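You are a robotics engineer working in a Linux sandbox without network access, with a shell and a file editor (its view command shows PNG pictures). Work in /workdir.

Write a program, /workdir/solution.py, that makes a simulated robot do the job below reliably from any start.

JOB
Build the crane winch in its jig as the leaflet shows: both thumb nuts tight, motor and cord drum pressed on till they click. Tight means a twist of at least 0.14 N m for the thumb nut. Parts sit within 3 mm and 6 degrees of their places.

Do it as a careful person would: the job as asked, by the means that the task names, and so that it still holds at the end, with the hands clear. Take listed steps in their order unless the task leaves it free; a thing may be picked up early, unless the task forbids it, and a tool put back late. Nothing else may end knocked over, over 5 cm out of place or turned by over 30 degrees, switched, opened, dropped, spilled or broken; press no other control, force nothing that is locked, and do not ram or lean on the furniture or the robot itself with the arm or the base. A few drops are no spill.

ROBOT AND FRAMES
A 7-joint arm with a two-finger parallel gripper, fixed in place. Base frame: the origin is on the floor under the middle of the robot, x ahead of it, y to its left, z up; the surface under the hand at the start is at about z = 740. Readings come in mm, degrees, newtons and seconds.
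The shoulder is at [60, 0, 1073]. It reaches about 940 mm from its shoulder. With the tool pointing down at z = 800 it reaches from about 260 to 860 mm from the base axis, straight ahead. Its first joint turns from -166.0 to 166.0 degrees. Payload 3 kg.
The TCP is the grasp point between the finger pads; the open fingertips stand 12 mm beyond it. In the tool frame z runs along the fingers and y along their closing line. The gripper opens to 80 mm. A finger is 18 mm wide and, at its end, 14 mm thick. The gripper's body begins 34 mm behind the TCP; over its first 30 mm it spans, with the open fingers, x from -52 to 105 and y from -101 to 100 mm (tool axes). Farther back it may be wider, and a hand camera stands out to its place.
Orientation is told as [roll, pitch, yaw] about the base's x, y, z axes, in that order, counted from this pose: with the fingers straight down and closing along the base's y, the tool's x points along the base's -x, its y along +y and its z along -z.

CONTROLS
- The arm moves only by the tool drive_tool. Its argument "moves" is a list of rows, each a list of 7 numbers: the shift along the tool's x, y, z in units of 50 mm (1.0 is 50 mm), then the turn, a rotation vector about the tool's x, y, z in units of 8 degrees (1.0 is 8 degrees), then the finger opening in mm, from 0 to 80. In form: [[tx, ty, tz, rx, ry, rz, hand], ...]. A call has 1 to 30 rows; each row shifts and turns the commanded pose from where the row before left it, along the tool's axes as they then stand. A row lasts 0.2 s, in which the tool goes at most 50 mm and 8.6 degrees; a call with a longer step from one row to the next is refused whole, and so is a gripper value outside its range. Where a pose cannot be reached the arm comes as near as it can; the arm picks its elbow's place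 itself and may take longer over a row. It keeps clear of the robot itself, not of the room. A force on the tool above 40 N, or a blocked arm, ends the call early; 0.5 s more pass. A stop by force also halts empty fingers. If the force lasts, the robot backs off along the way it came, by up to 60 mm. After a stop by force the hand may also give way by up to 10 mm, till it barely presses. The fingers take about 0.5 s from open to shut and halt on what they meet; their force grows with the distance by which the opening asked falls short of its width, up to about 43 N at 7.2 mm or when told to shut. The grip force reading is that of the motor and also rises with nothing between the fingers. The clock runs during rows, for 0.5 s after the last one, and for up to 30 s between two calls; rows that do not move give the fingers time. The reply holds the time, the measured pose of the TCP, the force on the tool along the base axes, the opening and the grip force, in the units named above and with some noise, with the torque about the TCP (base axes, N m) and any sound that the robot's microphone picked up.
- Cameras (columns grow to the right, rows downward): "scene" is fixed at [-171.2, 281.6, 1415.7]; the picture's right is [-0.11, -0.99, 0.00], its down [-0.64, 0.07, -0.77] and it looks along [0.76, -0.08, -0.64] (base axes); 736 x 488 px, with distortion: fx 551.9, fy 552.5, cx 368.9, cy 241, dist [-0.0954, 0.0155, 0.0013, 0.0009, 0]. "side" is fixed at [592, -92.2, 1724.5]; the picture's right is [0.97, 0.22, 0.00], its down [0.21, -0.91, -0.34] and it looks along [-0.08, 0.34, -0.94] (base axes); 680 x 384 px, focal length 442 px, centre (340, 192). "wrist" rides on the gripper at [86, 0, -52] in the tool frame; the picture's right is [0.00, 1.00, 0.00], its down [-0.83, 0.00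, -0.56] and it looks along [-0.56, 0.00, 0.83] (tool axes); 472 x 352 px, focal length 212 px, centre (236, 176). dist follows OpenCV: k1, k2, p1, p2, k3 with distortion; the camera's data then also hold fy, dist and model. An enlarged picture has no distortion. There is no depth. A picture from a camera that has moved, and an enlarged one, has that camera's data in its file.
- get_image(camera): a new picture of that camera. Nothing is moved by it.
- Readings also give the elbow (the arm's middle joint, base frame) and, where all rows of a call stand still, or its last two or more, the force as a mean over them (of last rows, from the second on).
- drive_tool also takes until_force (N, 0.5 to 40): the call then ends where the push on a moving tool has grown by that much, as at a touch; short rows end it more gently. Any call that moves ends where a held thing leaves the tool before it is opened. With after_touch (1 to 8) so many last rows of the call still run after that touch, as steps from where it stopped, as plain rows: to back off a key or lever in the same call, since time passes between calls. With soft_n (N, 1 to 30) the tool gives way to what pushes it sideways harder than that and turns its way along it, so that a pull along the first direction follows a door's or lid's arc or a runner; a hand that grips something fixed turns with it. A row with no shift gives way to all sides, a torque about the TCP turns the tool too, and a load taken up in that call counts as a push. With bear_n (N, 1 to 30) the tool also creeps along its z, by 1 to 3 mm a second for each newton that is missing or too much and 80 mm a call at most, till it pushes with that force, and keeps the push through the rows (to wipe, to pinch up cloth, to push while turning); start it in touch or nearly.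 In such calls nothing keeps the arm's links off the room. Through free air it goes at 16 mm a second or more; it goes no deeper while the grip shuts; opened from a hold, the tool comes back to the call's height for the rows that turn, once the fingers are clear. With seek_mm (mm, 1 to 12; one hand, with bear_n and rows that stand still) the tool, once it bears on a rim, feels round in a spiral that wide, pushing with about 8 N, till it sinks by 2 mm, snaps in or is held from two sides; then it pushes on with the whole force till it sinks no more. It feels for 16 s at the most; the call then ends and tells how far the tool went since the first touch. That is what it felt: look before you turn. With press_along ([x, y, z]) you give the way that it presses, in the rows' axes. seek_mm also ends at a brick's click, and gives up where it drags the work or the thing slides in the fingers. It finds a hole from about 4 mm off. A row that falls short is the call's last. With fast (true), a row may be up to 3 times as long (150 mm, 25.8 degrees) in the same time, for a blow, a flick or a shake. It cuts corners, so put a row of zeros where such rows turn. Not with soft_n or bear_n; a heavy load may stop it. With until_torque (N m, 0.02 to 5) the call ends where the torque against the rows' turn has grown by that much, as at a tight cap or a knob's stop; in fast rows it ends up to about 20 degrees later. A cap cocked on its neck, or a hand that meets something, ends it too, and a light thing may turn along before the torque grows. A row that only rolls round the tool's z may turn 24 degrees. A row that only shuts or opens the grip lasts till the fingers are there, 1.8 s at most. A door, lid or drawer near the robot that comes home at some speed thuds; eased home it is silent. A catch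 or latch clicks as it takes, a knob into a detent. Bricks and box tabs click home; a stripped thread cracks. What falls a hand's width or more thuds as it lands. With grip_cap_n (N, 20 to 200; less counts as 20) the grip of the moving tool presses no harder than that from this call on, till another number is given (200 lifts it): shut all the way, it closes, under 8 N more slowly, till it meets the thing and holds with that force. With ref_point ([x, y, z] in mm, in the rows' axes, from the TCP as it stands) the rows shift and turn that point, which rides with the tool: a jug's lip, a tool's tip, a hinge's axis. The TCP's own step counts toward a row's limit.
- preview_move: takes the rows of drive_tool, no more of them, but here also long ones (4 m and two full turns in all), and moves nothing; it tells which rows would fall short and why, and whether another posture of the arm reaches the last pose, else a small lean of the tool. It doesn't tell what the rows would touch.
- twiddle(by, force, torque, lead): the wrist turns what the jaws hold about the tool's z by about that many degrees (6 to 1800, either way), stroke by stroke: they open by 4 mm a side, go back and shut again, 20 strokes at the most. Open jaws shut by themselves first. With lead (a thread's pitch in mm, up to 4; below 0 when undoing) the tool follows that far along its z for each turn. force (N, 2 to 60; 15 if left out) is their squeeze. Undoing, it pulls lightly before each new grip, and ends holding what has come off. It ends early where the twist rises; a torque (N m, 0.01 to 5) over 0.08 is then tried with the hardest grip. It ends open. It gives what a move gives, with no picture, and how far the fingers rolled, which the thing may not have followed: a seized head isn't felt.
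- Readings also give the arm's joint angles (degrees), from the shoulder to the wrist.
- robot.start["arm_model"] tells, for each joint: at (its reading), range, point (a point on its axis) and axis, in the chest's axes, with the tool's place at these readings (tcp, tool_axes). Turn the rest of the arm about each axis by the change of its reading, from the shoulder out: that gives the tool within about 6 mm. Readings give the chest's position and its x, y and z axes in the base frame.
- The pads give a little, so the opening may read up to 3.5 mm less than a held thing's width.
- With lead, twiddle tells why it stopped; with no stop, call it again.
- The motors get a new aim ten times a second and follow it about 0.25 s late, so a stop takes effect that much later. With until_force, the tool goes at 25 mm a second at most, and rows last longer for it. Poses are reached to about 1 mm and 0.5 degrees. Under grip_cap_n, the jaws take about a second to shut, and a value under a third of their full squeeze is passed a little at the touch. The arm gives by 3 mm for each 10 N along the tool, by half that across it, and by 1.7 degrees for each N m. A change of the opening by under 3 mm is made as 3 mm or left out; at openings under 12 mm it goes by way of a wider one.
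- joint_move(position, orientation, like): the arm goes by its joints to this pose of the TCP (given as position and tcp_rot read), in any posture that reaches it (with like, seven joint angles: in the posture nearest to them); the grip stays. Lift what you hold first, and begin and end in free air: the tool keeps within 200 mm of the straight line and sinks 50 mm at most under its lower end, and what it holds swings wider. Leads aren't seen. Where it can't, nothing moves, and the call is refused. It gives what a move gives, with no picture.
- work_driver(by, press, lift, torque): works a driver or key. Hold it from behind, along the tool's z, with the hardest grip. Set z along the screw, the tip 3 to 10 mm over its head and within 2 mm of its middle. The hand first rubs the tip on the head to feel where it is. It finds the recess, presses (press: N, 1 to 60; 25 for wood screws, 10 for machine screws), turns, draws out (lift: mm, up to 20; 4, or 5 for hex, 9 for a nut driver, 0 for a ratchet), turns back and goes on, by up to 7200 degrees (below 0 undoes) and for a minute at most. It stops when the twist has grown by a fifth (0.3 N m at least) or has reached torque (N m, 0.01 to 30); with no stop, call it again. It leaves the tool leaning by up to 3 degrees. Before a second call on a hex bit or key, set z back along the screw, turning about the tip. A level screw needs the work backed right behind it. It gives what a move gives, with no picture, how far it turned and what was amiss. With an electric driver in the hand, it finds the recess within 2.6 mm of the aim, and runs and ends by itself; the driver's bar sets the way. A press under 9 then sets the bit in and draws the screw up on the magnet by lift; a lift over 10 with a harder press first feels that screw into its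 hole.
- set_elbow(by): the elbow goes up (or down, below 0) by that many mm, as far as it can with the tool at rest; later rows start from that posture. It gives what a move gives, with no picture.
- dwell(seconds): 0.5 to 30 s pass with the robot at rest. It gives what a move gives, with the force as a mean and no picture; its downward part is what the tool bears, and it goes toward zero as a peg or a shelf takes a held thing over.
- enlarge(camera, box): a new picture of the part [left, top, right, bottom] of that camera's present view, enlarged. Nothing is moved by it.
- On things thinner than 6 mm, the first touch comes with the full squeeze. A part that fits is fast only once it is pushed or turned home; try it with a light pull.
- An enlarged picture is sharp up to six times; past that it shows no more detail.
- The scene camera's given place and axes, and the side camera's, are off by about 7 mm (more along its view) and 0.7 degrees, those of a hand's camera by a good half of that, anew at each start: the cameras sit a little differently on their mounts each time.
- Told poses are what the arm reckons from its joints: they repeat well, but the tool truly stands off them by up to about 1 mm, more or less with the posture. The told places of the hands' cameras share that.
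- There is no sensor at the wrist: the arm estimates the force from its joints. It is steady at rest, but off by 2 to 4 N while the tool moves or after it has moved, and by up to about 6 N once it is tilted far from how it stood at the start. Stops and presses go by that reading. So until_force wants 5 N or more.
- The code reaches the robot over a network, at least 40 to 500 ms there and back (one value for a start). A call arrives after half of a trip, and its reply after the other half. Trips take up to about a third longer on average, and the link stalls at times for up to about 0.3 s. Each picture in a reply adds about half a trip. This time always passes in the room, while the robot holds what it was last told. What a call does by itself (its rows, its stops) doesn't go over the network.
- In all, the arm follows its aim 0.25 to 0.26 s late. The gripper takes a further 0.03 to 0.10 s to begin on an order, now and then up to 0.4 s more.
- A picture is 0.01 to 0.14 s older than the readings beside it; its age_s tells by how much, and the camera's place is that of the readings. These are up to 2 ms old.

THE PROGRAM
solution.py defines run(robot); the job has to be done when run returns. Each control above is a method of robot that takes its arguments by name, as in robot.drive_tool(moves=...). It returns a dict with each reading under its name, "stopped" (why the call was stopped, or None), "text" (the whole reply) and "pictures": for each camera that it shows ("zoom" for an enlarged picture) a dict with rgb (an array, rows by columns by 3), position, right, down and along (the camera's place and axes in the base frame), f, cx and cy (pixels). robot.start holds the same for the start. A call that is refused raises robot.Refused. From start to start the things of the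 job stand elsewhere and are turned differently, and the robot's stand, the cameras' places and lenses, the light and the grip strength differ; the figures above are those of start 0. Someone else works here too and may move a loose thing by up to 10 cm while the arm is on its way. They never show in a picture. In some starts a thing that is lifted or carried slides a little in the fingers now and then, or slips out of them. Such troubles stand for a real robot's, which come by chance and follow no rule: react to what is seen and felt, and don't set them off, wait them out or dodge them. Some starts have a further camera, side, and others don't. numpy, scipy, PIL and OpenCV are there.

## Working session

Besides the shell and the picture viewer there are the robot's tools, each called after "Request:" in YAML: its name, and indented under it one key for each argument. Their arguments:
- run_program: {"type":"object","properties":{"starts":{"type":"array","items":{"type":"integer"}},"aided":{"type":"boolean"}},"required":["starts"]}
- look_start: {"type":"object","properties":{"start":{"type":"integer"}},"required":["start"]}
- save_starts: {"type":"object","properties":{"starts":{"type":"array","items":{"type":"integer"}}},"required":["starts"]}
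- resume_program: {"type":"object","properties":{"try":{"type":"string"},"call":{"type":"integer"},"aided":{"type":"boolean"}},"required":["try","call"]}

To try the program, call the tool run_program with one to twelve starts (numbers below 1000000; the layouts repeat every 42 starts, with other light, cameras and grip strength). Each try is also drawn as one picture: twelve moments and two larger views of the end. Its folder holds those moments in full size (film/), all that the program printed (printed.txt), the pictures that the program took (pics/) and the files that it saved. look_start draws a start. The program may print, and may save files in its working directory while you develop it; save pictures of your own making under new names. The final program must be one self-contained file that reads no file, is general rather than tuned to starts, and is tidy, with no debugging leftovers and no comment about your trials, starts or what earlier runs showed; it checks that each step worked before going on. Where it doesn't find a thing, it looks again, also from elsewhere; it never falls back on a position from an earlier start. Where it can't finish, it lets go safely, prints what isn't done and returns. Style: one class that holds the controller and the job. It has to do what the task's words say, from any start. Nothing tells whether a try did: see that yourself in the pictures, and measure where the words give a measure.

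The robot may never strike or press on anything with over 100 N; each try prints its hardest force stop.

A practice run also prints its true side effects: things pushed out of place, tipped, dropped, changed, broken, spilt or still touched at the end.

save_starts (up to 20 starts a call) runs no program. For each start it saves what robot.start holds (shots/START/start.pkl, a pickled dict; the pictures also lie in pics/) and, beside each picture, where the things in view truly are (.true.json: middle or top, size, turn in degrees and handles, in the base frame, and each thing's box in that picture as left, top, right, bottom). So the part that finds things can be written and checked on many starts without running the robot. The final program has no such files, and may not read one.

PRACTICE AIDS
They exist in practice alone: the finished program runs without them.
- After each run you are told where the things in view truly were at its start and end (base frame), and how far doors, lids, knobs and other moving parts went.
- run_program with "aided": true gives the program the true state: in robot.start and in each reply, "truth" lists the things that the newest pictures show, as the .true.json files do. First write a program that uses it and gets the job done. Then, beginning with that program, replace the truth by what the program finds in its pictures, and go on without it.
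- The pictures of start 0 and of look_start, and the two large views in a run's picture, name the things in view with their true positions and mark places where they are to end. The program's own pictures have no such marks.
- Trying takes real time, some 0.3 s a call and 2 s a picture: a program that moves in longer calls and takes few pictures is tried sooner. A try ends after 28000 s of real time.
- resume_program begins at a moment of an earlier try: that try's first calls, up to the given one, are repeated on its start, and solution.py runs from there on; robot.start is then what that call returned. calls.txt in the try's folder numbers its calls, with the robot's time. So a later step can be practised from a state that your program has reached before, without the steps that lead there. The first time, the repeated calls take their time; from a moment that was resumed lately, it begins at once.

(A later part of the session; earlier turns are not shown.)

```bash
cd /workdir; cat src/a_geo.py src/b_parts.py src/c_arm.py
```

```text
"""Builds the crane winch in its jig.

Parts are spotted by colour, measured by fitting their edges in the wrist camera's pictures,
and set in place by touch. Lengths are in mm, angles in degrees, poses are 4 x 4 matrices.
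The hand's frame has its origin at the TCP, z up the fingers and y along their closing line;
the wrist camera looks along its x.
"""
from collections import namedtuple
from contextlib import suppress
from itertools import product, takewhile

import cv2
import numpy as np
from numpy.linalg import inv, norm
from scipy.optimize import least_squares
from scipy.spatial import KDTree
from scipy.spatial.transform import Rotation

Box = namedtuple("Box", "x0 x1 y0 y1 z0 z1 edges", defaults=["tbv"])
Rod = namedtuple("Rod", "x y r z0 z1 edges teeth tip flat", defaults=["tbv", 0, 0, 99])
Picture = namedtuple("Picture", "camera f centre image hand width")
Grip = namedtuple("Grip", "x z yaws width cost", defaults=[0])


def twist(v):
    """The pose made of a shift v[:3] and a rotation vector v[3:]."""
    pose = np.eye(4)
    pose[:3, :3] = Rotation.from_rotvec(np.radians(v[3:6])).as_matrix()
    pose[:3, 3] = v[:3]
    return pose


def untwist(pose):
    return np.r_[pose[:3, 3], np.degrees(Rotation.from_matrix(pose[:3, :3]).as_rotvec())]


def frame(x=0.0, y=0.0, z=0.0, yaw=0.0):
    return twist([x, y, z, 0.0, 0.0, yaw])


def lean(pitch, roll=0.0):
    return twist([0.0, 0.0, 0.0, roll, pitch, 0.0])


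def raised(pose, by):
    return frame(z=by) @ pose


def apply(pose, points):
    return np.asarray(points, float) @ pose[:3, :3].T + pose[:3, 3]


def wrap(angle):
    return (angle + 180) % 360 - 180


def yaw_of(pose):
    return np.degrees(np.arctan2(pose[1, 0] - pose[0, 1], pose[0, 0] + pose[1, 1]))


def tilt_of(pose):
    return np.degrees(np.arccos(np.clip(pose[2, 2], -1, 1)))


def octant(normals):
    """For each normal the nearest of eight directions in a half turn."""
    return np.round(np.arctan2(normals[:, 1], normals[:, 0]) * 8 / np.pi).astype(int) % 8


def grid(reach, height, step):
    """The points of a block about the origin."""
    return np.array(list(product(*(np.arange(-(r // step), r // step + 1) * step for r in (reach, reach, height)))))


def ring(x, y, r, z):
    return Rod(x, y, r, z, z, "t")


def bore(r, z0, z1):
    return [ring(0, 0, r, z0), ring(0, 0, r, z1)]


def outline(shape, step, eye=None):
    """Points and directions along the top (t), bottom (b) and upright (v) edges of a shape."""
    points, along = [], []

    def line(a, b):
        a, b = np.array(a, float), np.array(b, float)
        length = norm(b - a)
        trim = min(0.2, 2.0 / length)
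        s = np.linspace(trim, 1 - trim, int(min(length / step, 40)) + 2)
        points.append(a + s[:, None] * (b - a))
        along.append(np.tile((b - a) / length, (len(s), 1)))

    for s in shape:
        levels = [z for z, key in ((s.z1, "t"), (s.z0, "b")) if key in s.edges or eye is None]
        if isinstance(s, Box):
            corners = [(s.x0, s.y0), (s.x1, s.y0), (s.x1, s.y1), (s.x0, s.y1)]
            for a, b in zip(corners, corners[1:] + corners[:1]):
                for z in levels:
                    line((*a, z), (*b, z))
                if "v" in s.edges:
                    line((*a, s.z0), (*a, s.z1))
            continue
        if s.teeth:
            a = (np.arange(s.teeth)[:, None] + (-0.14, 0.14, 0.33, 0.67)).ravel() * 2 * np.pi / s.teeth
            r = np.tile((s.tip, s.tip, s.r, s.r), s.teeth)
            for z, every in ((s.z1, 1), (s.z0, 4)):
                corners = np.c_[s.x + r * np.cos(a), s.y + r * np.sin(a), np.full(len(a), z)]
                sides = (np.roll(corners, -1, 0) - corners)[::every]
                points.append(corners[::every] + sides / 2)
                along.append(sides / norm(sides, axis=1, keepdims=True))
            continue
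        a = np.linspace(0, 2 * np.pi, int(np.clip(2 * np.pi * s.r / step, 12, 120)), endpoint=False)
        y = np.clip(s.r * np.sin(a), -s.flat, s.flat)
        for z in levels:
            points.append(np.c_[s.x + s.r * np.cos(a), s.y + y, np.full(len(a), z)])
            along.append(np.c_[-np.sin(a), np.cos(a) * (np.abs(y) < s.flat), np.zeros(len(a))])
        if "v" not in s.edges:
            continue
        sides = np.arange(4) * np.pi / 2
        if eye is not None:
            dx, dy = eye[0] - s.x, eye[1] - s.y
            if np.hypot(dx, dy) < 2 * s.r:
                continue
            sides = np.arctan2(dy, dx) + np.array([-1, 1]) * np.arccos(s.r / np.hypot(dx, dy))
        for b in sides:
            y = np.clip(s.r * np.sin(b), -s.flat, s.flat)
            foot = (s.x + np.sign(np.cos(b)) * np.sqrt(max(s.r ** 2 - y ** 2, 0)), s.y + y)
            line((*foot, s.z0), (*foot, s.z1))
    return np.vstack(points), np.vstack(along)


def hidden(shape, eye, points, grow):
    """Tells which points the shape, grown by so many mm, hides from the eye."""
    ray = eye - points
    ray[np.abs(ray) < 1e-9] = 1e-9
    out = np.zeros(len(points), bool)
    for s in shape:
        if s.z1 == s.z0:
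            continue
        slabs = [(2, s.z0, s.z1)]
        near, far = np.zeros(len(points)), np.ones(len(points))
        if isinstance(s, Box):
            slabs += [(0, s.x0, s.x1), (1, s.y0, s.y1)]
        else:
            slabs.append((1, s.y - s.flat, s.y + s.flat))
            o = points[:, :2] - (s.x, s.y)
            a, b = (ray[:, :2] ** 2).sum(1), (o * ray[:, :2]).sum(1)
            root = np.sqrt(np.maximum(b * b - a * ((o ** 2).sum(1) - (s.r + grow) ** 2), 0))
            near, far = np.maximum(near, (-b - root) / a), np.minimum(far, (-b + root) / a)
        for k, low, high in slabs:
            t0, t1 = (low - grow - points[:, k]) / ray[:, k], (high + grow - points[:, k]) / ray[:, k]
            near, far = np.maximum(near, np.minimum(t0, t1)), np.minimum(far, np.maximum(t0, t1))
        out |= near < far
    return out


def distance(shape, points):
    """How far the nearest point is from the shape; below zero where it is inside."""
    nearest = np.inf
    for s in shape:
        up = np.abs(points[:, 2] - (s.z0 + s.z1) / 2) - (s.z1 - s.z0) / 2
        if isinstance(s, Box):
            out = np.c_[np.abs(points[:, 0] - (s.x0 + s.x1) / 2) - (s.x1 - s.x0) / 2,
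                        np.abs(points[:, 1] - (s.y0 + s.y1) / 2) - (s.y1 - s.y0) / 2, up]
        else:
            out = np.c_[np.hypot(points[:, 0] - s.x, points[:, 1] - s.y) - s.r, up]
        gaps = norm(np.maximum(out, 0), axis=1) + np.minimum(out.max(1), 0)
        nearest = min(nearest, gaps.min(initial=np.inf))
    return nearest


def mirrored(*boxes):
    """The boxes and their mirror images across y = 0."""
    return [b for box in boxes for b in (box, box._replace(y0=-box.y1, y1=-box.y0))]


def fingers(width, bulge=0.0):
    half = width / 2
    return mirrored(Box(-9, 9, half - bulge, half + 14.5, -12, 9), Box(-10.5, 10.5, half + 1, half + 27, 8, 40))


def shaft(length):
    return [Rod(0, 0, 2, 0.7, length - 0.7), Rod(0, 0, 1.3, 0, length, "t")]


def gear(teeth, root, tip, z0, z1):
    return [Rod(0, 0, root, z0, z1, "", teeth, tip), Rod(0, 0, 4.5, 0, 19.7), *bore(2.15, 0, 19.7)]


# The hand without its fingers: palm, connector, camera and wrist.
PALM = [Box(-26, 26, -101, 101, 34, 100), Box(22, 52, -22, 22, 42, 100), Box(-110, -74, -20, 20, 40, 90),
        Box(-90, 0, -25, 25, 60, 100), Rod(0, 0, 60, 100, 330)]
CORNERS = np.array([corner for box in PALM[:3] for corner in product(box[0:2], box[2:4], box[4:5])])
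MOUNT = frame(-86.38, 0, 51.0) @ lean(-34.22) @ frame(yaw=90) @ lean(0, 180)
VIEW = np.array([472, 352])
FOCUS = 211.7
SHOULDER = np.array([60.0, 0.0, 1073.0])
UPPER_ARM, FOREARM = 326.6, 392.8
TOOL_AXES = np.array([-1, 1, -1, -1, 1, -1])
TABLE = 740.0

BOSSES = (-20, 4, 30)
STUDS = (-67, 67)
SOCKET = -40.6
SHAPES = {
    "jig": [Box(-99.8, 99.8, -45.8, 45.8, 0, 10, "t"), Box(76.9, 82.3, -20, 20, 10, 17),
            *mirrored(Box(56.2, 72.2, 28.7, 34.1, 10, 17), Box(-72.2, -56.2, 28.7, 34.1, 10, 17),
                      Box(-82.3, -76.9, 8, 24, 10, 17))],
    "tray": [Box(-99.7, 99.7, -47.8, 47.8, 0, 6, "tb"), Rod(68, 27.5, 9.8, 6, 16.4),
             *(Rod(x, 30.5, 5.9, 6, 16.4) for x in (-75, -30, 15)), *(Rod(x, -20, 1.9, 6, 18) for x in (-65, 0, 65))],
    "case": [Box(-76.1, 76.1, -28, 28, 0, 3.2, "b"), Box(-73.6, 73.6, -25.5, 25.5, 0, 3.2, "t"),
             *mirrored(Box(-76.1, 76.1, 25.5, 28, 0, 13, "t")),
             Box(-76.1, -73.6, -28, 28, 0, 13, "t"), Box(73.6, 76.1, -28, 28, 0, 13, "t"),
             Box(-86, -76.1, -6.5, 6.5, 0, 4.2),
             *(s for x in BOSSES for s in (Rod(x, 0, 5.8, 3.2, 11.8), ring(x, 0, 2.1, 11.8))),
             *(s for x in STUDS for s in (Rod(x, 0, 5.6, 3.2, 32.7), Rod(x, 0, 2.5, 32.7, 45.8, "tv")))],
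    "bridge": [Box(-76.1, 76.1, -17.1, 17.1, 0, 3, "tb"), ring(SOCKET, 0, 4.1, 3),
               *mirrored(Box(-26, 10, 14.6, 17.1, 3, 12.3, "tv"), Box(-51.3, -29.9, 8.2, 10, 3, 13, "tb")),
               Box(-53.1, -51.3, -10, 10, 3, 13), Box(-29.9, -28.1, -10, 10, 3, 13),
               *(ring(x, 0, 2.25, 3) for x in BOSSES), *(ring(x, 0, 2.8, 3) for x in STUDS)],
    "left shaft": shaft(35),
    "middle shaft": shaft(35),
    "long shaft": shaft(58),
    "red gear": gear(40, 19.0, 21.05, 3.05, 7.6),
    "green gear": gear(36, 17.0, 19.05, 9.1, 13.6) + [Rod(0, 0, 6.2, 2.6, 9.1, "bv")],
    "white gear": gear(56, 17.5, 18.8, 14.9, 19.45) + [Rod(0, 0, 6.2, 8.6, 14.9, "bv")],
    "left nut": [Rod(0, 0, 6, 0.5, 5.2, "bv"), Rod(0, 0, 9.4, 5.2, 14, "", 24, 10.17), *bore(2.77, 0.5, 14)],
    "motor": [Rod(0, 0, 10, 9.7, 28.7, flat=7.55), Rod(0, 0, 10, 28.7, 33.7, "tv", flat=7.55),
              Box(-6.55, 6.55, -7.55, 7.55, 9.7, 28.7, "v"), Rod(0, 0, 4.9, 33.7, 36, "t"), ring(0, 0, 1, 37.1),
              Rod(0, 0, 3, 0.4, 5.6), Rod(0, 0, 3, 8, 9.7, "b")],
    "spacer": [Rod(0, 0, 7, 0.2, 7.9), *bore(2.25, 0.2, 7.9)],
    "drum": [Rod(0, 0, 15, 0, 3), Rod(0, 0, 10.7, 3, 16.8, "bv"), Rod(0, 0, 15, 16.8, 20),
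             ring(0, 0, 7.1, 20), Rod(0, 0, 5, 20, 24, "t"), ring(0, 0, 2.1, 0)],
}
SHAPES["right nut"] = SHAPES["left nut"]
CLOUDS = {name: outline(shape, 4)[0] for name, shape in SHAPES.items()}
MIDDLES = {name: (cloud.min(0) + cloud.max(0)) / 2 for name, cloud in CLOUDS.items()}
SIZES = {name: np.ptp(cloud, axis=0).max() for name, cloud in CLOUDS.items()}
TOOTHLESS = {name: [Rod(s.x, s.y, (s.r + s.tip) / 2, s.z0, s.z1) if getattr(s, "teeth", 0) else s for s in shape]
             for name, shape in SHAPES.items()}
MOTOR_DOT = np.array([0, -7.55, 24.7])
LEAFLET_SLOPE = np.tan(np.radians(28))

# Colours as log(R/G), log(B/G) and log brightness, all relative to the green mat.
MAT_TINT = (-0.22, -0.19)
COLOURS = {"mat": (0, 0, 0), "yellow": (0.5, -1.3, 0.2), "brass": (0.42, -0.66, 0.2), "orange": (0.8, -0.6, 0.1),
           "red": (1.4, 0, -0.2), "green": (-0.7, -0.5, -0.2), "blue": (-0.29, 0.73, -0.2),
           "grey": (0.24, 0.15, 0.3), "black": (0.24, 0.15, -1.07)}

PAINT = {"tray": "black", "case": "yellow", "bridge": "yellow", "red gear": "red", "green gear": "green",
         "left nut": "brass", "right nut": "brass", "spacer": "orange", "drum": "blue"}

# How things look on the mat: half length, half width, height of what is seen.
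LOOKS = {"jig": (100, 46, 8), "tray": (100, 48, 5), "case": (77, 29, 8), "bridge": (76, 17, 3),
         "drum": (15, 15, 15), "spacer": (6, 6, 5), "left nut": (9, 9, 10), "right nut": (9, 9, 10)}

TRAY_SLOTS = {"left shaft": frame(15, 30.5, 6), "middle shaft": frame(-30, 30.5, 6),
              "long shaft": frame(-75, 30.5, 6), "red gear": frame(0, -20, 6), "green gear": frame(65, -20, 6),
              "white gear": frame(-65, -20, 6), "motor": frame(68, 27.5, 8)}

# The steps in the leaflet's order: each part's seat in the case (the case's is in the jig), how far above
# its seat it first meets something, and how far above it may stay under a light push.
SEATS = {"case": (frame(0, 0, 10), 7, 2), "left shaft": (frame(-20, 0, 3.2), 8.6, 2),
         "middle shaft": (frame(4, 0, 3.2), 8.6, 2), "long shaft": (frame(30, 0, 3.2), 8.6, 2),
         "red gear": (frame(30, 0, 11.8), 49.4, 6), "green gear": (frame(4, 0, 11.8), 26.4, 6),
         "white gear": (frame(-20, 0, 11.8), 26.4, 6), "bridge": (frame(0, 0, 32.7), 28.5, 2.5),
         "left nut": (frame(-67, 0, 35.7), 10.1, 7.5), "right nut": (frame(67, 0, 35.7), 10.1, 7.5),
         "motor": (frame(SOCKET, 0, 26.6), 9.8, 6), "spacer": (frame(30, 0, 35.7), 25.5, 6),
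         "drum": (frame(30, 0, 45), 16.2, 5)}
STROKE = 200
PITCH = 0.8
# The twists in N m at which a nut's last strokes stop; a weak grip slips before the higher one.
TWISTS = (0.3, 0.3, 0.3, 0.17, 0.17, 0.17)
KEYED = ("case", "bridge", "motor")
PRESSED = ("motor", "drum")
NUTS = ("left nut", "right nut")
SHAFTS = ("left shaft", "middle shaft", "long shaft")
PLATES = ("case", "bridge")
REVERSIBLE = (*SHAFTS, "spacer")
SLENDER = (*SHAFTS, "motor")
PECKS = ((0, 0), (0.9, 0), (-0.9, 0), (0, 0.9), (0, -0.9), (0, 0), (1.9, 0), (-1.9, 0), (1.1, 1.2), (-1.1, -1.2),
         (1.1, -1.2), (-1.1, 1.2), (3, 0), (-3, 0))
AXLES = {"red gear": "long shaft", "green gear": "middle shaft", "white gear": "left shaft", "bridge": "long shaft",
         "spacer": "long shaft", "drum": "long shaft"}
# What is looked over once more after a step: the shafts before they are covered, and the finished winch.
REVIEWS = {"white gear": SHAFTS, "drum": ("case", "bridge", *NUTS, *PRESSED)}

# Grips: where along the part, the fingertips' height over its foot, the hand's yaws, the width held.
ANY_YAW = range(0, 360, 15)
GRIPS = {"case": [Grip(0, 1.8, (0, 180), 56), Grip(-67, 15, ANY_YAW, 11.2, 8), Grip(67, 15, ANY_YAW, 11.2, 8)],
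         "left shaft": [Grip(0, 19, ANY_YAW, 4)], "middle shaft": [Grip(0, 19, ANY_YAW, 4)],
         "long shaft": [Grip(0, 36, ANY_YAW, 4)], "red gear": [Grip(0, 9, ANY_YAW, 9)],
         "green gear": [Grip(0, 3.5, ANY_YAW, 36)], "white gear": [Grip(0, 7, ANY_YAW, 36)],
         "bridge": [Grip(-7, 1.5, (0, 180), 34.2), Grip(SOCKET, 4.5, (90, 270), 25, 8)],
         "left nut": [Grip(0, 2, ANY_YAW, 19.7)], "right nut": [Grip(0, 2, ANY_YAW, 19.7)],
         "motor": [Grip(0, 21, (0, 180), 15.2)], "spacer": [Grip(0, 1.5, ANY_YAW, 14)],
         "drum": [Grip(0, 2, ANY_YAW, 30)]}

# Grips for a part that has tumbled, with the height of the point that the pads take.
TUMBLED_GRIPS = {"case": [Grip(0, 10, (0, 180), 56), *(Grip(x, 27, ANY_YAW, 11.2, 8) for x in STUDS)],
                 "left shaft": [Grip(0, 28, ANY_YAW, 4), Grip(0, 18, ANY_YAW, 4, 8)],
                 "long shaft": [Grip(0, 46, ANY_YAW, 4), Grip(0, 29, ANY_YAW, 4, 8)],
                 "red gear": [Grip(0, 5.3, ANY_YAW, 39.5)], "green gear": [Grip(0, 11.3, ANY_YAW, 36)],
                 "white gear": [Grip(0, 17.2, ANY_YAW, 36)],
                 "bridge": [Grip(-7, 10, (0, 180), 34.2), Grip(SOCKET, 11, (90, 270), 25, 8)],
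                 "left nut": [Grip(0, 9.6, ANY_YAW, 19.7)],
                 "motor": [Grip(0, 29, (0, 180), 15.2),
                           Grip(0, 29, (*range(45, 136, 15), *range(225, 316, 15)), 20, 4)],
                 "spacer": [Grip(0, 4, ANY_YAW, 14)], "drum": [Grip(0, 10, ANY_YAW, 30)]}
TUMBLED_GRIPS.update({"middle shaft": TUMBLED_GRIPS["left shaft"], "right nut": TUMBLED_GRIPS["left nut"]})
# The poses, relative to a part, in which it looks much the same.
LIKENESSES = {name: frame(z=2 * grips[0].z) @ lean(180) for name, grips in TUMBLED_GRIPS.items()}
LIKENESSES.update(case=frame(yaw=180), bridge=frame(yaw=180), motor=frame(yaw=90))
# How far the hand may pitch with its fingertips at the table.
PITCH_RANGE = (-25.5, 45.5)
# How a part may lie in the fingers: as it was taken, slid down, pushed aside, slid far down. Each has the share of
# found edges under which it is tried, its handicap, how far the part has sunk, and the spread about that.
HOLDS = ((1.0, 0, 0, (0.3, 0.7, 0.7, 1, 0.4, 1.5)), (0.8, 0.1, 0, (0.05, 0.7, 3, 1, 6, 2)),
         (0.8, 0.15, 0, (1.5, 0.7, 0.3, 1, 3, 2)), (0.55, 0.15, 13, (1, 0.7, 4, 1, 6, 2)))
# A shaft that has both slid and tipped looks just like one that has not moved, so the two are tried apart.
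SHAFT_HOLDS = (HOLDS[0], (0.8, 0.12, 0, (0.05, 0.7, 4, 1, 0.3, 2)), HOLDS[2])


def attitudes(name):
    """The ways in which a dropped part may have come to rest."""
    if name in PLATES:
        tilts = ((0, 0), (9, 0), (-9, 0), (0, 17), (0, -17))
        return [frame(yaw=yaw) @ lean(*tilt) for yaw in range(0, 360, 5) for tilt in tilts]
    step = 9 if name in SHAFTS else 15
    return [frame(yaw=yaw) @ lean(tilt) @ frame(yaw=spin)
            for tilt in range(0, 91 if name in REVERSIBLE else 181, step)
            for yaw in np.linspace(0, 360, int(360 * np.sin(np.radians(tilt)) / step) + 1, endpoint=False)
            for spin in (range(0, 180, 45) if name == "motor" else [0])]


class WinchBuilder:
    def __init__(self, robot):
        self.robot = robot
        self.random = np.random.default_rng(0)
        self.mount_error = np.eye(4)
        self.floor = frame(z=TABLE)
        self.leaflet = np.zeros((0, 3))
        self.pose = {}
        self.on_tray = list(TRAY_SLOTS)
        self.built = []
        self.astray = set()
        self.tried = []
        self.held = None
        self.taken = self.in_hand = np.eye(4)
        self.opening = 80.0
        self.grip_width = 0.0
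        self.clicked = False
        self.read(robot.start)
        self.aim = self.hand

    # ------------------------------------------------------------------ the arm

    def read(self, reply):
        self.hand = frame(*reply["position"])
        self.hand[:3, :3] = Rotation.from_euler("xyz", reply["tcp_rot"], degrees=True).as_matrix()
        self.width = reply["width"]
        self.joints = reply["joint angles"]
        self.clicked |= any(sound in str(reply.get("heard")) for sound in ("click", "snap"))
        return reply

    @staticmethod
    def azimuth(hand):
        return np.degrees(np.arctan2(hand[1, 3] - SHOULDER[1], hand[0, 3] - SHOULDER[0]))

    def wrist(self, hand):
        """The last joint's angle from the middle of its range."""
        return wrap(self.azimuth(hand) - yaw_of(hand) + 45)

    @staticmethod
    def contortion(hand, joint):
        """How far the forearm and the hand must roll for a steep pose, with the wrist joint there and the elbow up."""
        stretch, side = norm(joint), np.array([-joint[1], joint[0], 0]) / norm(joint[:2])
        bend = np.arccos((stretch ** 2 + FOREARM ** 2 - UPPER_ARM ** 2) / (2 * stretch * FOREARM)) + np.radians(12)
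        hinge = np.cross(hand[:3, 2], joint * np.cos(bend) + np.cross(side, joint) * np.sin(bend)) / stretch
        forearm = np.degrees(np.arctan2(norm(np.cross(hinge, side)), hinge @ side - 0.1))
        return max(forearm, abs(wrap(45 - np.degrees(np.arctan2(*hinge @ hand[:3, :2])))))

    def strain(self, hand):
        """The cost of a pose for the arm: small where it is easy, infinite where it is out of reach."""
        flange = apply(hand, (0, 0, 207)) - SHOULDER
        out = flange - hand[:3, 2] * (flange @ hand[:3, 2])
        joint = flange - 88 * out / norm(out)
        stretch, turn = norm(joint), abs(self.wrist(hand))
        if stretch > 710 or norm(flange[:2]) < 215:
            return np.inf
        if tilt_of(hand) > 22:
            turn = max(turn, self.contortion(hand, joint))
        if turn > 142:
            return np.inf
        return (max(stretch - 675, 215 - stretch, 0) / 15) ** 2 + (max(turn - 110, 0) / 20) ** 2

    def line(self, start, goal, step):
        """Poses from start to goal, turning the way that keeps the wrist within its range."""
        turn = wrap(self.azimuth(goal) - self.azimuth(start)) - self.wrist(goal) + self.wrist(start)
        first, last = (untwist(frame(yaw=-yaw_of(start) - t) @ p)[3:] for t, p in ((0, start), (turn, goal)))
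        shift = goal[:3, 3] - start[:3, 3]
        count = int(max(1, np.ceil(norm(shift) / step), np.ceil((abs(turn) + norm(last - first)) / 8)))
        return [frame(*(start[:3, 3] + k * shift), yaw_of(start) + k * turn)
                @ twist([0, 0, 0, *(first + k * (last - first))]) for k in np.arange(1, count + 1) / count]

    def row(self, motion):
        return [*map(float, motion * TOOL_AXES / (50, 50, 50, 8, 8, 8)), float(self.opening)]

    def run_rows(self, rows, goal, **options):
        """Runs rows that lead to the goal. Tells whether they got through without a stop."""
        stopped = any(self.read(self.robot.drive_tool(moves=rows[k:k + 30], **options))["stopped"]
                      for k in range(0, len(rows), 30))
        miss = untwist(inv(goal) @ self.hand)
        self.aim = self.hand if stopped or norm(miss[:3]) > 2 or norm(miss[3:]) > 1 else goal
        if self.held and not self.holds():
            raise RuntimeError(f"the {self.held} slipped out of the fingers")
        return not stopped

    def drive(self, *goals, step=40.0, rest=2, **options):
        """Goes through the goals in straight lines. Tells whether it got through without a stop."""
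        poses = [self.aim]
        for goal in goals:
            poses += self.line(poses[-1], goal, step)
        poses += poses[-1:] * rest
        return self.run_rows([self.row(untwist(inv(a) @ b)) for a, b in zip(poses, poses[1:])], poses[-1], **options)

    def touch(self, *goals, force=6.0, step=1.5):
        """Goes slowly through the goals. Tells whether it met something."""
        return not self.drive(*goals, step=step, rest=1, until_force=force)

    def settle(self, target, offset, within):
        """Brings a point of the hand over the target; a short hop frees the joints from their friction."""
        for _ in range(2):
            miss = (target - apply(self.hand, offset))[:2]
            if norm(miss) < within:
                return
            goal = frame(*miss) @ self.aim
            self.drive(raised(goal, 4), goal, step=2)

    def set_fingers(self, opening):
        self.opening = float(np.clip(opening, 0, 80))
        self.drive(rest=3)

    def unwind(self):
        """Where the elbow has swung aside, takes the empty hand high up and puts the arm in its easy posture."""
        if abs(self.joints[2]) < 50:
            return
        heading, height = float(self.azimuth(self.floor)), TABLE + 360
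        self.drive(raised(self.aim, height - self.aim[2, 3]))
        place = apply(frame(*SHOULDER[:2], height, heading), (450, 0, 0))
        with suppress(self.robot.Refused):
            self.read(self.robot.joint_move(position=place.tolist(), orientation=[0.0, 0.0, heading + 45],
                                            like=[heading, -20.0, 0.0, 135.0, 0.0, 60.0, -45.0]))
        self.aim = self.hand

    # ------------------------------------------------------------------ keeping clear of things

    def points_of(self, name):
        return apply(self.pose[name], CLOUDS[name])

    def altitude(self, name, pose):
        """How far a part at this pose is above the mat."""
        return apply(pose, CLOUDS[name])[:, 2].min() - self.floor[2, 3]

    def near(self, point):
        return [name for name in self.pose if norm(self.points_of(name) - point, axis=1).min() < 70]

    def scenery(self, names, but=(), shapes=SHAPES):
        return [(shapes[name], self.pose[name]) for name in names if name not in but and name != self.held]

    def obstacles(self, *but):
        names = [name for name in self.pose if name != self.held and name not in but]
        return np.vstack([self.leaflet, *map(self.points_of, names)])

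    def clearance(self, hand, opening, points):
        """The gap between the hand and the points, or between its body and the table."""
        near = points[norm(points[:, :2] - hand[:2, 3], axis=1) < 170 + 5 * tilt_of(hand)]
        return min(distance(PALM + fingers(opening), apply(inv(hand), near)),
                   apply(hand, CORNERS)[:, 2].min() - self.floor[2, 3])

    def solid(self, points, *but):
        """Tells whether any of the points, which lie close together, is inside a thing."""
        return any(distance(shape, apply(inv(pose), points)) < 0 for shape, pose in self.scenery(self.pose, but)
                   if norm(pose[:3, 3] - points[0]) < 200)

    def blocked(self, hand, opening, name, stroke=0):
        """Tells whether the fingertips, coming down and closing by the stroke, meet anything but the part."""
        across = opening / 2 + np.linspace(-stroke / 2, 14, 7 + int(stroke / 4.5))
        tips = apply(hand, list(product((-9, 0, 9), np.r_[across, -across], [-12])))
        way = np.vstack([tips + (0, 0, height) for height in (1.2, 4, 7, 10, 15, 20, 30, 40)])
        return way[:, 2].min() < self.floor[2, 3] or self.solid(way, name)

    def travel(self, goal):
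        """Goes up, across and down, no higher than it takes; a load stays low for as long as its way is free."""
        points = self.obstacles()
        opening = self.width if self.held else max(self.width, self.opening)

        def clear(hand):
            gaps, load = [self.clearance(hand, opening, points)], hand @ self.in_hand
            if self.held:
                gaps += [distance(SHAPES[self.held], apply(inv(load), points)), self.altitude(self.held, load)]
            return min(gaps) > 9

        steep = max(tilt_of(self.aim), tilt_of(goal)) > 42 and abs(self.wrist(goal) - self.wrist(self.aim)) > 30
        level = self.line(self.aim, raised(goal, self.aim[2, 3] - goal[2, 3]), 15) if self.held and not steep else []
        start = [*[self.aim] * 3, *takewhile(clear, level)][-3]
        height = max(start[2, 3], goal[2, 3])
        route = [raised(start, height - start[2, 3]), raised(goal, height - goal[2, 3])]
        if steep:
            route[1:1] = [frame(*np.mean(route, axis=0)[:3, 3], yaw_of(pose)) for pose in route]
        for _ in range(20):
            if all(clear(hand) for a, b in zip(route, route[1:]) for hand in self.line(a, b, 15)):
                break
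            route = [raised(pose, 10) for pose in route]
        ends = [self.aim, start, *route, goal]
        goals = [b for a, b in zip(ends, ends[1:]) if norm(a - b) > 1e-6]
        arrived = self.drive(*goals, step=25 if self.held else 40)
        if arrived and self.aim is self.hand:
            arrived = self.drive(goal, step=20)
        return arrived and norm(goal[:3, 3] - self.hand[:3, 3]) < 10
```

```bash
cd /workdir; cat src/d_vision.py; cat src/h_job.py src/z_run.py
```

```text
    # ------------------------------------------------------------------ pictures

    def picture(self, points=None):
        """A wrist picture, enlarged about these points where some are given."""
        low, size = np.zeros(2), VIEW * 1.0
        if points is not None:
            seen = apply(inv(self.hand @ MOUNT @ self.mount_error), points)
            uv = np.clip(VIEW / 2 + FOCUS * seen[:, :2] / np.maximum(seen[:, 2:], 10), 0, VIEW)
            size = VIEW * np.clip(((np.ptp(uv, axis=0) + 30) / VIEW).max(), 1 / 5, 1)
            low = np.clip((uv.min(0) + uv.max(0) - size) / 2, 0, VIEW - size)
        reply = self.robot.enlarge(camera="wrist", box=[float(v) for v in (*low, *(low + size))])
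        return self.develop(reply["pictures"]["zoom"])

    def develop(self, shot):
        camera = np.eye(4)
        camera[:3, :3] = Rotation.from_matrix(np.c_[shot["right"], shot["down"], shot["along"]]).as_matrix()
        camera[:3, 3] = shot["position"]
        image = cv2.GaussianBlur(shot["rgb"].astype(np.float32), (0, 0), 0.8)
        return Picture(camera, shot["f"], np.array([shot["cx"], shot["cy"]]) - 0.5, image, self.hand, self.width)

    def project(self, picture, points):
        seen = apply(inv(picture.camera @ self.mount_error), points)
        return picture.centre + picture.f * seen[:, :2] / np.maximum(seen[:, 2:], 1)

    # ------------------------------------------------------------------ spotting things by colour

    def labels(self, picture, blanked=()):
        """For each pixel the number of the nearest colour; 255 on the fingers and on blanked things."""
        log = np.log(picture.image + 4)
        tint = np.dstack([log[..., 0] - log[..., 1], log[..., 2] - log[..., 1], log.mean(2)])
        mat = np.array([*MAT_TINT, 0])
        for reach in (0.14, 0.08):
            near = norm(tint[..., :2] - mat[:2], axis=2) < reach
            if near.sum() > 500:
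                mat = np.median(tint[near], axis=0)
        gaps = [(((tint - mat - colour) * (1, 1, 0.2)) ** 2).sum(2) for colour in COLOURS.values()]
        labels = np.argmin(gaps, axis=0).astype(np.uint8)
        blanks = [self.points_of(name) for name in blanked]
        if picture.width is not None:
            blanks += [apply(picture.hand, outline([box], 5)[0]) for box in fingers(picture.width, 4)]
        for points in blanks:
            hull = cv2.convexHull(np.clip(self.project(picture, points), -1e4, 1e4).astype(np.int32))
            cv2.fillConvexPoly(labels, hull, 255)
            cv2.polylines(labels, [hull], True, 255, 3)
        return labels

    def chart(self, picture, labels, plane, cell=2.0, cells=500):
        """The labels as they lie in a plane, in a square of cells about the plane's origin."""
        ticks = (np.arange(cells) - cells / 2) * cell
        grid = np.stack([*np.meshgrid(ticks, ticks), np.zeros((cells, cells))], -1).reshape(-1, 3)
        uv = np.clip(self.project(picture, apply(plane, grid)), -10, 1e4).astype(np.float32)
        return cv2.remap(labels, uv.reshape(cells, cells, 2), None, cv2.INTER_NEAREST, borderValue=255)

    @staticmethod
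    def mat_in(chart):
        """The largest patch of the mat's colour."""
        patches = cv2.morphologyEx((chart == 0).astype(np.uint8), cv2.MORPH_OPEN, np.ones((3, 3)))
        count, numbers, stats, _ = cv2.connectedComponentsWithStats(patches, connectivity=4)
        return numbers == 1 + stats[1:, cv2.CC_STAT_AREA].argmax() if count > 1 else patches > 0

    def spots(self, name, picture, blanked=()):
        """Places where a patch of the thing's colour and size lies on the mat, as (score, pose)."""
        length, breadth, height = LOOKS[name]
        chart = self.chart(picture, self.labels(picture, blanked), raised(self.floor, height))
        match = np.float32(chart == list(COLOURS).index(PAINT.get(name, "grey")))
        inner = match - 0.5 * np.float32(chart == 0)
        outer = np.float32(chart == 0) + 0.6 * np.float32(chart == 255) - match
        gap = 2 + height / 2
        x, y = np.meshgrid(*[2.0 * np.arange(-(length + 30) // 2, (length + 30) // 2 + 1)] * 2)
        yaws = np.arange(0, 180, 4) if length > breadth else [0]
        scores = []
        for yaw in np.radians(yaws):
            u, v = x * np.cos(yaw) + y * np.sin(yaw), y * np.cos(yaw) - x * np.sin(yaw)
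            out = np.maximum(abs(u) - length, abs(v) - breadth) if length > breadth else np.hypot(x, y) - length
            body, border = np.float32(out < 0), np.float32((out > gap) & (out < gap + 8))
            scores.append(cv2.filter2D(inner, -1, body / body.sum()) + cv2.filter2D(outer, -1, border / border.sum()))
        best, turn, found = np.max(scores, axis=0), np.argmax(scores, axis=0), []
        while len(found) < 4 and best.max() > 1.15:
            row, column = np.unravel_index(best.argmax(), best.shape)
            place = frame(2 * column - len(best), 2 * row - len(best), 0, yaws[turn[row, column]])
            found.append((float(best.max()), self.floor @ place))
            cv2.circle(best, (int(column), int(row)), int(length * 0.6 + 4), 0, -1)
        return found

    # ------------------------------------------------------------------ measuring things by their edges

    def edges(self, picture, body, others, pivot):
        """The body's visible edge points: pixels, normals, and how they move with the pivot."""
        camera = picture.camera @ self.mount_error
        eye, points, ahead = camera[:3, 3], [], []
        for shape, pose in body:
            step = 5 * norm(pose[:3, 3] - eye) / picture.f
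            p, along = outline(shape, step, apply(inv(pose), eye))
            points.append(apply(pose, p))
            ahead.append(apply(pose, p + 0.01 * along))
        points, ahead = np.vstack(points), np.vstack(ahead)
        uv = self.project(picture, points)
        tangent = self.project(picture, ahead) - uv
        seen = apply(inv(camera), points)
        scale = picture.f / np.maximum(seen[:, 2], 1)
        size = np.array(picture.image.shape[1::-1])
        keep = (uv > 4).all(1) & (uv < size - 5).all(1) & (norm(tangent, axis=1) > 0.0025 * scale)
        screens = [(*b, -0.05) for b in body] + [(*o, 0.7) for o in others]
        for shape, pose, grow in screens + [(fingers(picture.width, 0 if self.held else 1.5), picture.hand, 0.5)]:
            keep[keep] = ~hidden(shape, apply(inv(pose), eye), apply(inv(pose), points[keep]), grow)
        points, uv, tangent, seen, scale = (a[keep] for a in (points, uv, tangent, seen, scale))
        normal = tangent[:, ::-1] * (-1, 1) / norm(tangent, axis=1, keepdims=True)
        flow = scale[:, None, None] * np.dstack([np.tile(np.eye(2), (len(uv), 1, 1)), -seen[:, :2] / seen[:, 2:]])
        local = flow @ camera[:3, :3].T @ pivot[:3, :3]
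        slope = np.dstack([local, np.radians(np.cross(apply(inv(pivot), points)[:, None], local))])
        return uv, normal, slope, scale

    @staticmethod
    def edge_maps(image):
        """How clearly each pixel lies on an edge, for eight directions of the edge's normal."""
        gx, gy = (cv2.Sobel(image, -1, *order, scale=1 / 8) for order in ((1, 0), (0, 1)))
        xx, xy, yy = (gx * gx).sum(2), (gx * gy).sum(2), (gy * gy).sum(2)
        maps = []
        for a in np.arange(8) * np.pi / 8:
            power = np.float32(xx * np.cos(a) ** 2 + xy * np.sin(2 * a) + yy * np.sin(a) ** 2)
            maps.append(power / (power + 25) * (power / (xx + yy + 1e-3)) ** 3)
        return maps

    def hunt(self, picture, uv, normal, slope, spread):
        """The shift within the spread that lays most edge points on edges, by annealed sampling."""
        chosen = self.random.permutation(len(uv))[:350]
        uv, normal, slope = uv[chosen], normal[chosen], slope[chosen] * spread
        way, maps = octant(normal), self.edge_maps(picture.image)
        travel = np.sqrt((slope ** 2).sum(1).mean(0))
        tries = self.random.normal(size=(3000, 6))
        for blur in np.geomspace(max(travel.max() / 6, 1), 1, 5):
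            field = np.array([cv2.GaussianBlur(m, (0, 0), blur) for m in maps])
            last = np.array(field.shape)[:0:-1, None] - 1
            at = np.clip(np.rint(uv[..., None] + slope @ tries.T), 0, last).astype(np.int16)
            scores = field[way[:, None], at[:, 1], at[:, 0]].mean(0) * (1 - 0.004 * (tries ** 2).sum(1))
            best = tries[np.argsort(-scores)[:100]]
            jitter = np.minimum(1.2 * blur / np.maximum(travel, 1e-6), 0.7)
            tries = np.vstack([best, np.repeat(best, 14, 0) + jitter * self.random.normal(size=(1400, 6))])
        return best[0] * spread

    @staticmethod
    def nearest_edges(image, uv, normal, reach):
        """For each point the offset along its normal to the likeliest edge, and that edge's clarity."""
        steps = np.arange(-np.ceil(reach) - 2, np.ceil(reach) + 2.1, 0.5)
        profile = 0
        for aside in (-1.5, 0, 1.5):
            at = (uv + aside * normal[:, ::-1] * (1, -1))[:, None] + steps[:, None] * normal[:, None]
            profile += cv2.remap(image, np.float32(at), None, cv2.INTER_CUBIC, borderMode=cv2.BORDER_REPLICATE)
        slope = norm(profile[:, 2:] - profile[:, :-2], axis=2) / 3
        left, middle, right, steps = slope[:, :-2], slope[:, 1:-1], slope[:, 2:], steps[2:-2]
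        merit = (middle > left) * (middle >= right) * np.sqrt(middle) * np.exp(-(steps / reach) ** 2)
        at = np.arange(len(uv)), merit.argmax(1)
        offset = steps[at[1]] + 0.25 * (left - right)[at] / np.minimum((left - 2 * middle + right)[at], -1e-6)
        return np.where(merit[at] > 0, offset, 0), (merit[at] > 0) * middle[at] ** 2 / (middle[at] ** 2 + 25)

    def fit(self, body, pictures, spread, pivot, others=()):
        """Lays a body, a list of (shape, pose), on its edges in the pictures.

        It may shift along and turn about the pivot's axes by about the spread.
        Returns the motion and the share of its edges that were found.
        """
        spread = np.maximum(spread, 1e-4)
        shift, motion, support = np.zeros(6), np.eye(4), 0.0
        for reach in (None, 3, 3, 2, 1.5):
            moved = [(shape, motion @ pose) for shape, pose in body]
            views = [(p, *self.edges(p, moved, others, motion @ pivot)) for p in pictures]
            views = [view for view in views if len(view[1]) >= 12]
            if not views:
                return np.eye(4), 0.0
            if reach is None:
                shift = self.hunt(*views[-1][:4], spread)
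            else:
                rows = [(np.einsum("ni,nij->nj", normal, slope), min(1, 30 / len(uv)) / (0.09 + (0.12 * scale) ** 2),
                         *self.nearest_edges(p.image, uv, normal, reach)) for p, uv, normal, slope, scale in views]
                slope, trust, offset, clarity = map(np.concatenate, zip(*rows))
                step = np.zeros(6)
                for _ in range(6):
                    agree = clarity / (1 + ((offset - slope @ step) / (0.5 * reach)) ** 2) ** 2
                    weighted = slope.T * trust * agree
                    step = np.linalg.solve(weighted @ slope + np.diag(spread ** -2),
                                           weighted @ offset - shift / spread ** 2)
                shift = shift + step
                support = float((clarity * (np.abs(offset - slope @ step) < 1)).mean())
            motion = pivot @ twist(shift) @ inv(pivot)
        return motion, support

    # ------------------------------------------------------------------ the job

    def free_hand(self):
        """Sets down what the fingers still hold and withdraws."""
        if self.held and self.width > 1.5:
            self.grip_width = self.width
            with suppress(RuntimeError):
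                self.put_down()
        self.withdraw()

    def mount(self, name):
        """Does one step of the leaflet. After a mishap it looks for the part and goes on from where that is."""
        self.tried = []
        for mishaps in range(16):
            self.unwind()
            unsure = mishaps or name not in self.pose
            if unsure and (name in self.astray or mishaps > 2 or not self.search(name)):
                self.comb(name)
            entered = name in self.astray and self.entered(name, self.pose[name])
            if entered and name not in NUTS and self.pose[name][2, 3] < self.seat(name)[2, 3] + 1.8:
                return
            try:
                if not (entered and name in NUTS):
                    self.pick(name)
                    self.insert(name)
                    self.withdraw()
                if name in NUTS:
                    self.tighten(name)
                if self.seated(name):
                    return
                raise RuntimeError(f"the {name} is not seen in its place")
            except RuntimeError as mishap:
                print(f"Trying again: {mishap}.")
                self.free_hand()
        raise LookupError(f"no way was found to mount the {name}")

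    def review(self, names):
        """Makes sure that parts have not left their places."""
        self.look_at(self.points_of("case"), 0)
        for name in names:
            if not self.seated(name):
                self.built.remove(name)
                raise LookupError(f"the {name} has left its place")

    def build(self):
        try:
            self.survey()
            for name in SEATS:
                self.mount(name)
                self.built.append(name)
                if name in REVIEWS:
                    self.review(REVIEWS[name])
        except (LookupError, RuntimeError, self.robot.Refused) as trouble:
            print(f"Stopped: {trouble}.")
            self.free_hand()
        missing = [name for name in SEATS if name not in self.built]
        print(f"Not done: {', '.join(missing)}." if missing else "The winch is built.")



def run(robot):
    WinchBuilder(robot).build()
```

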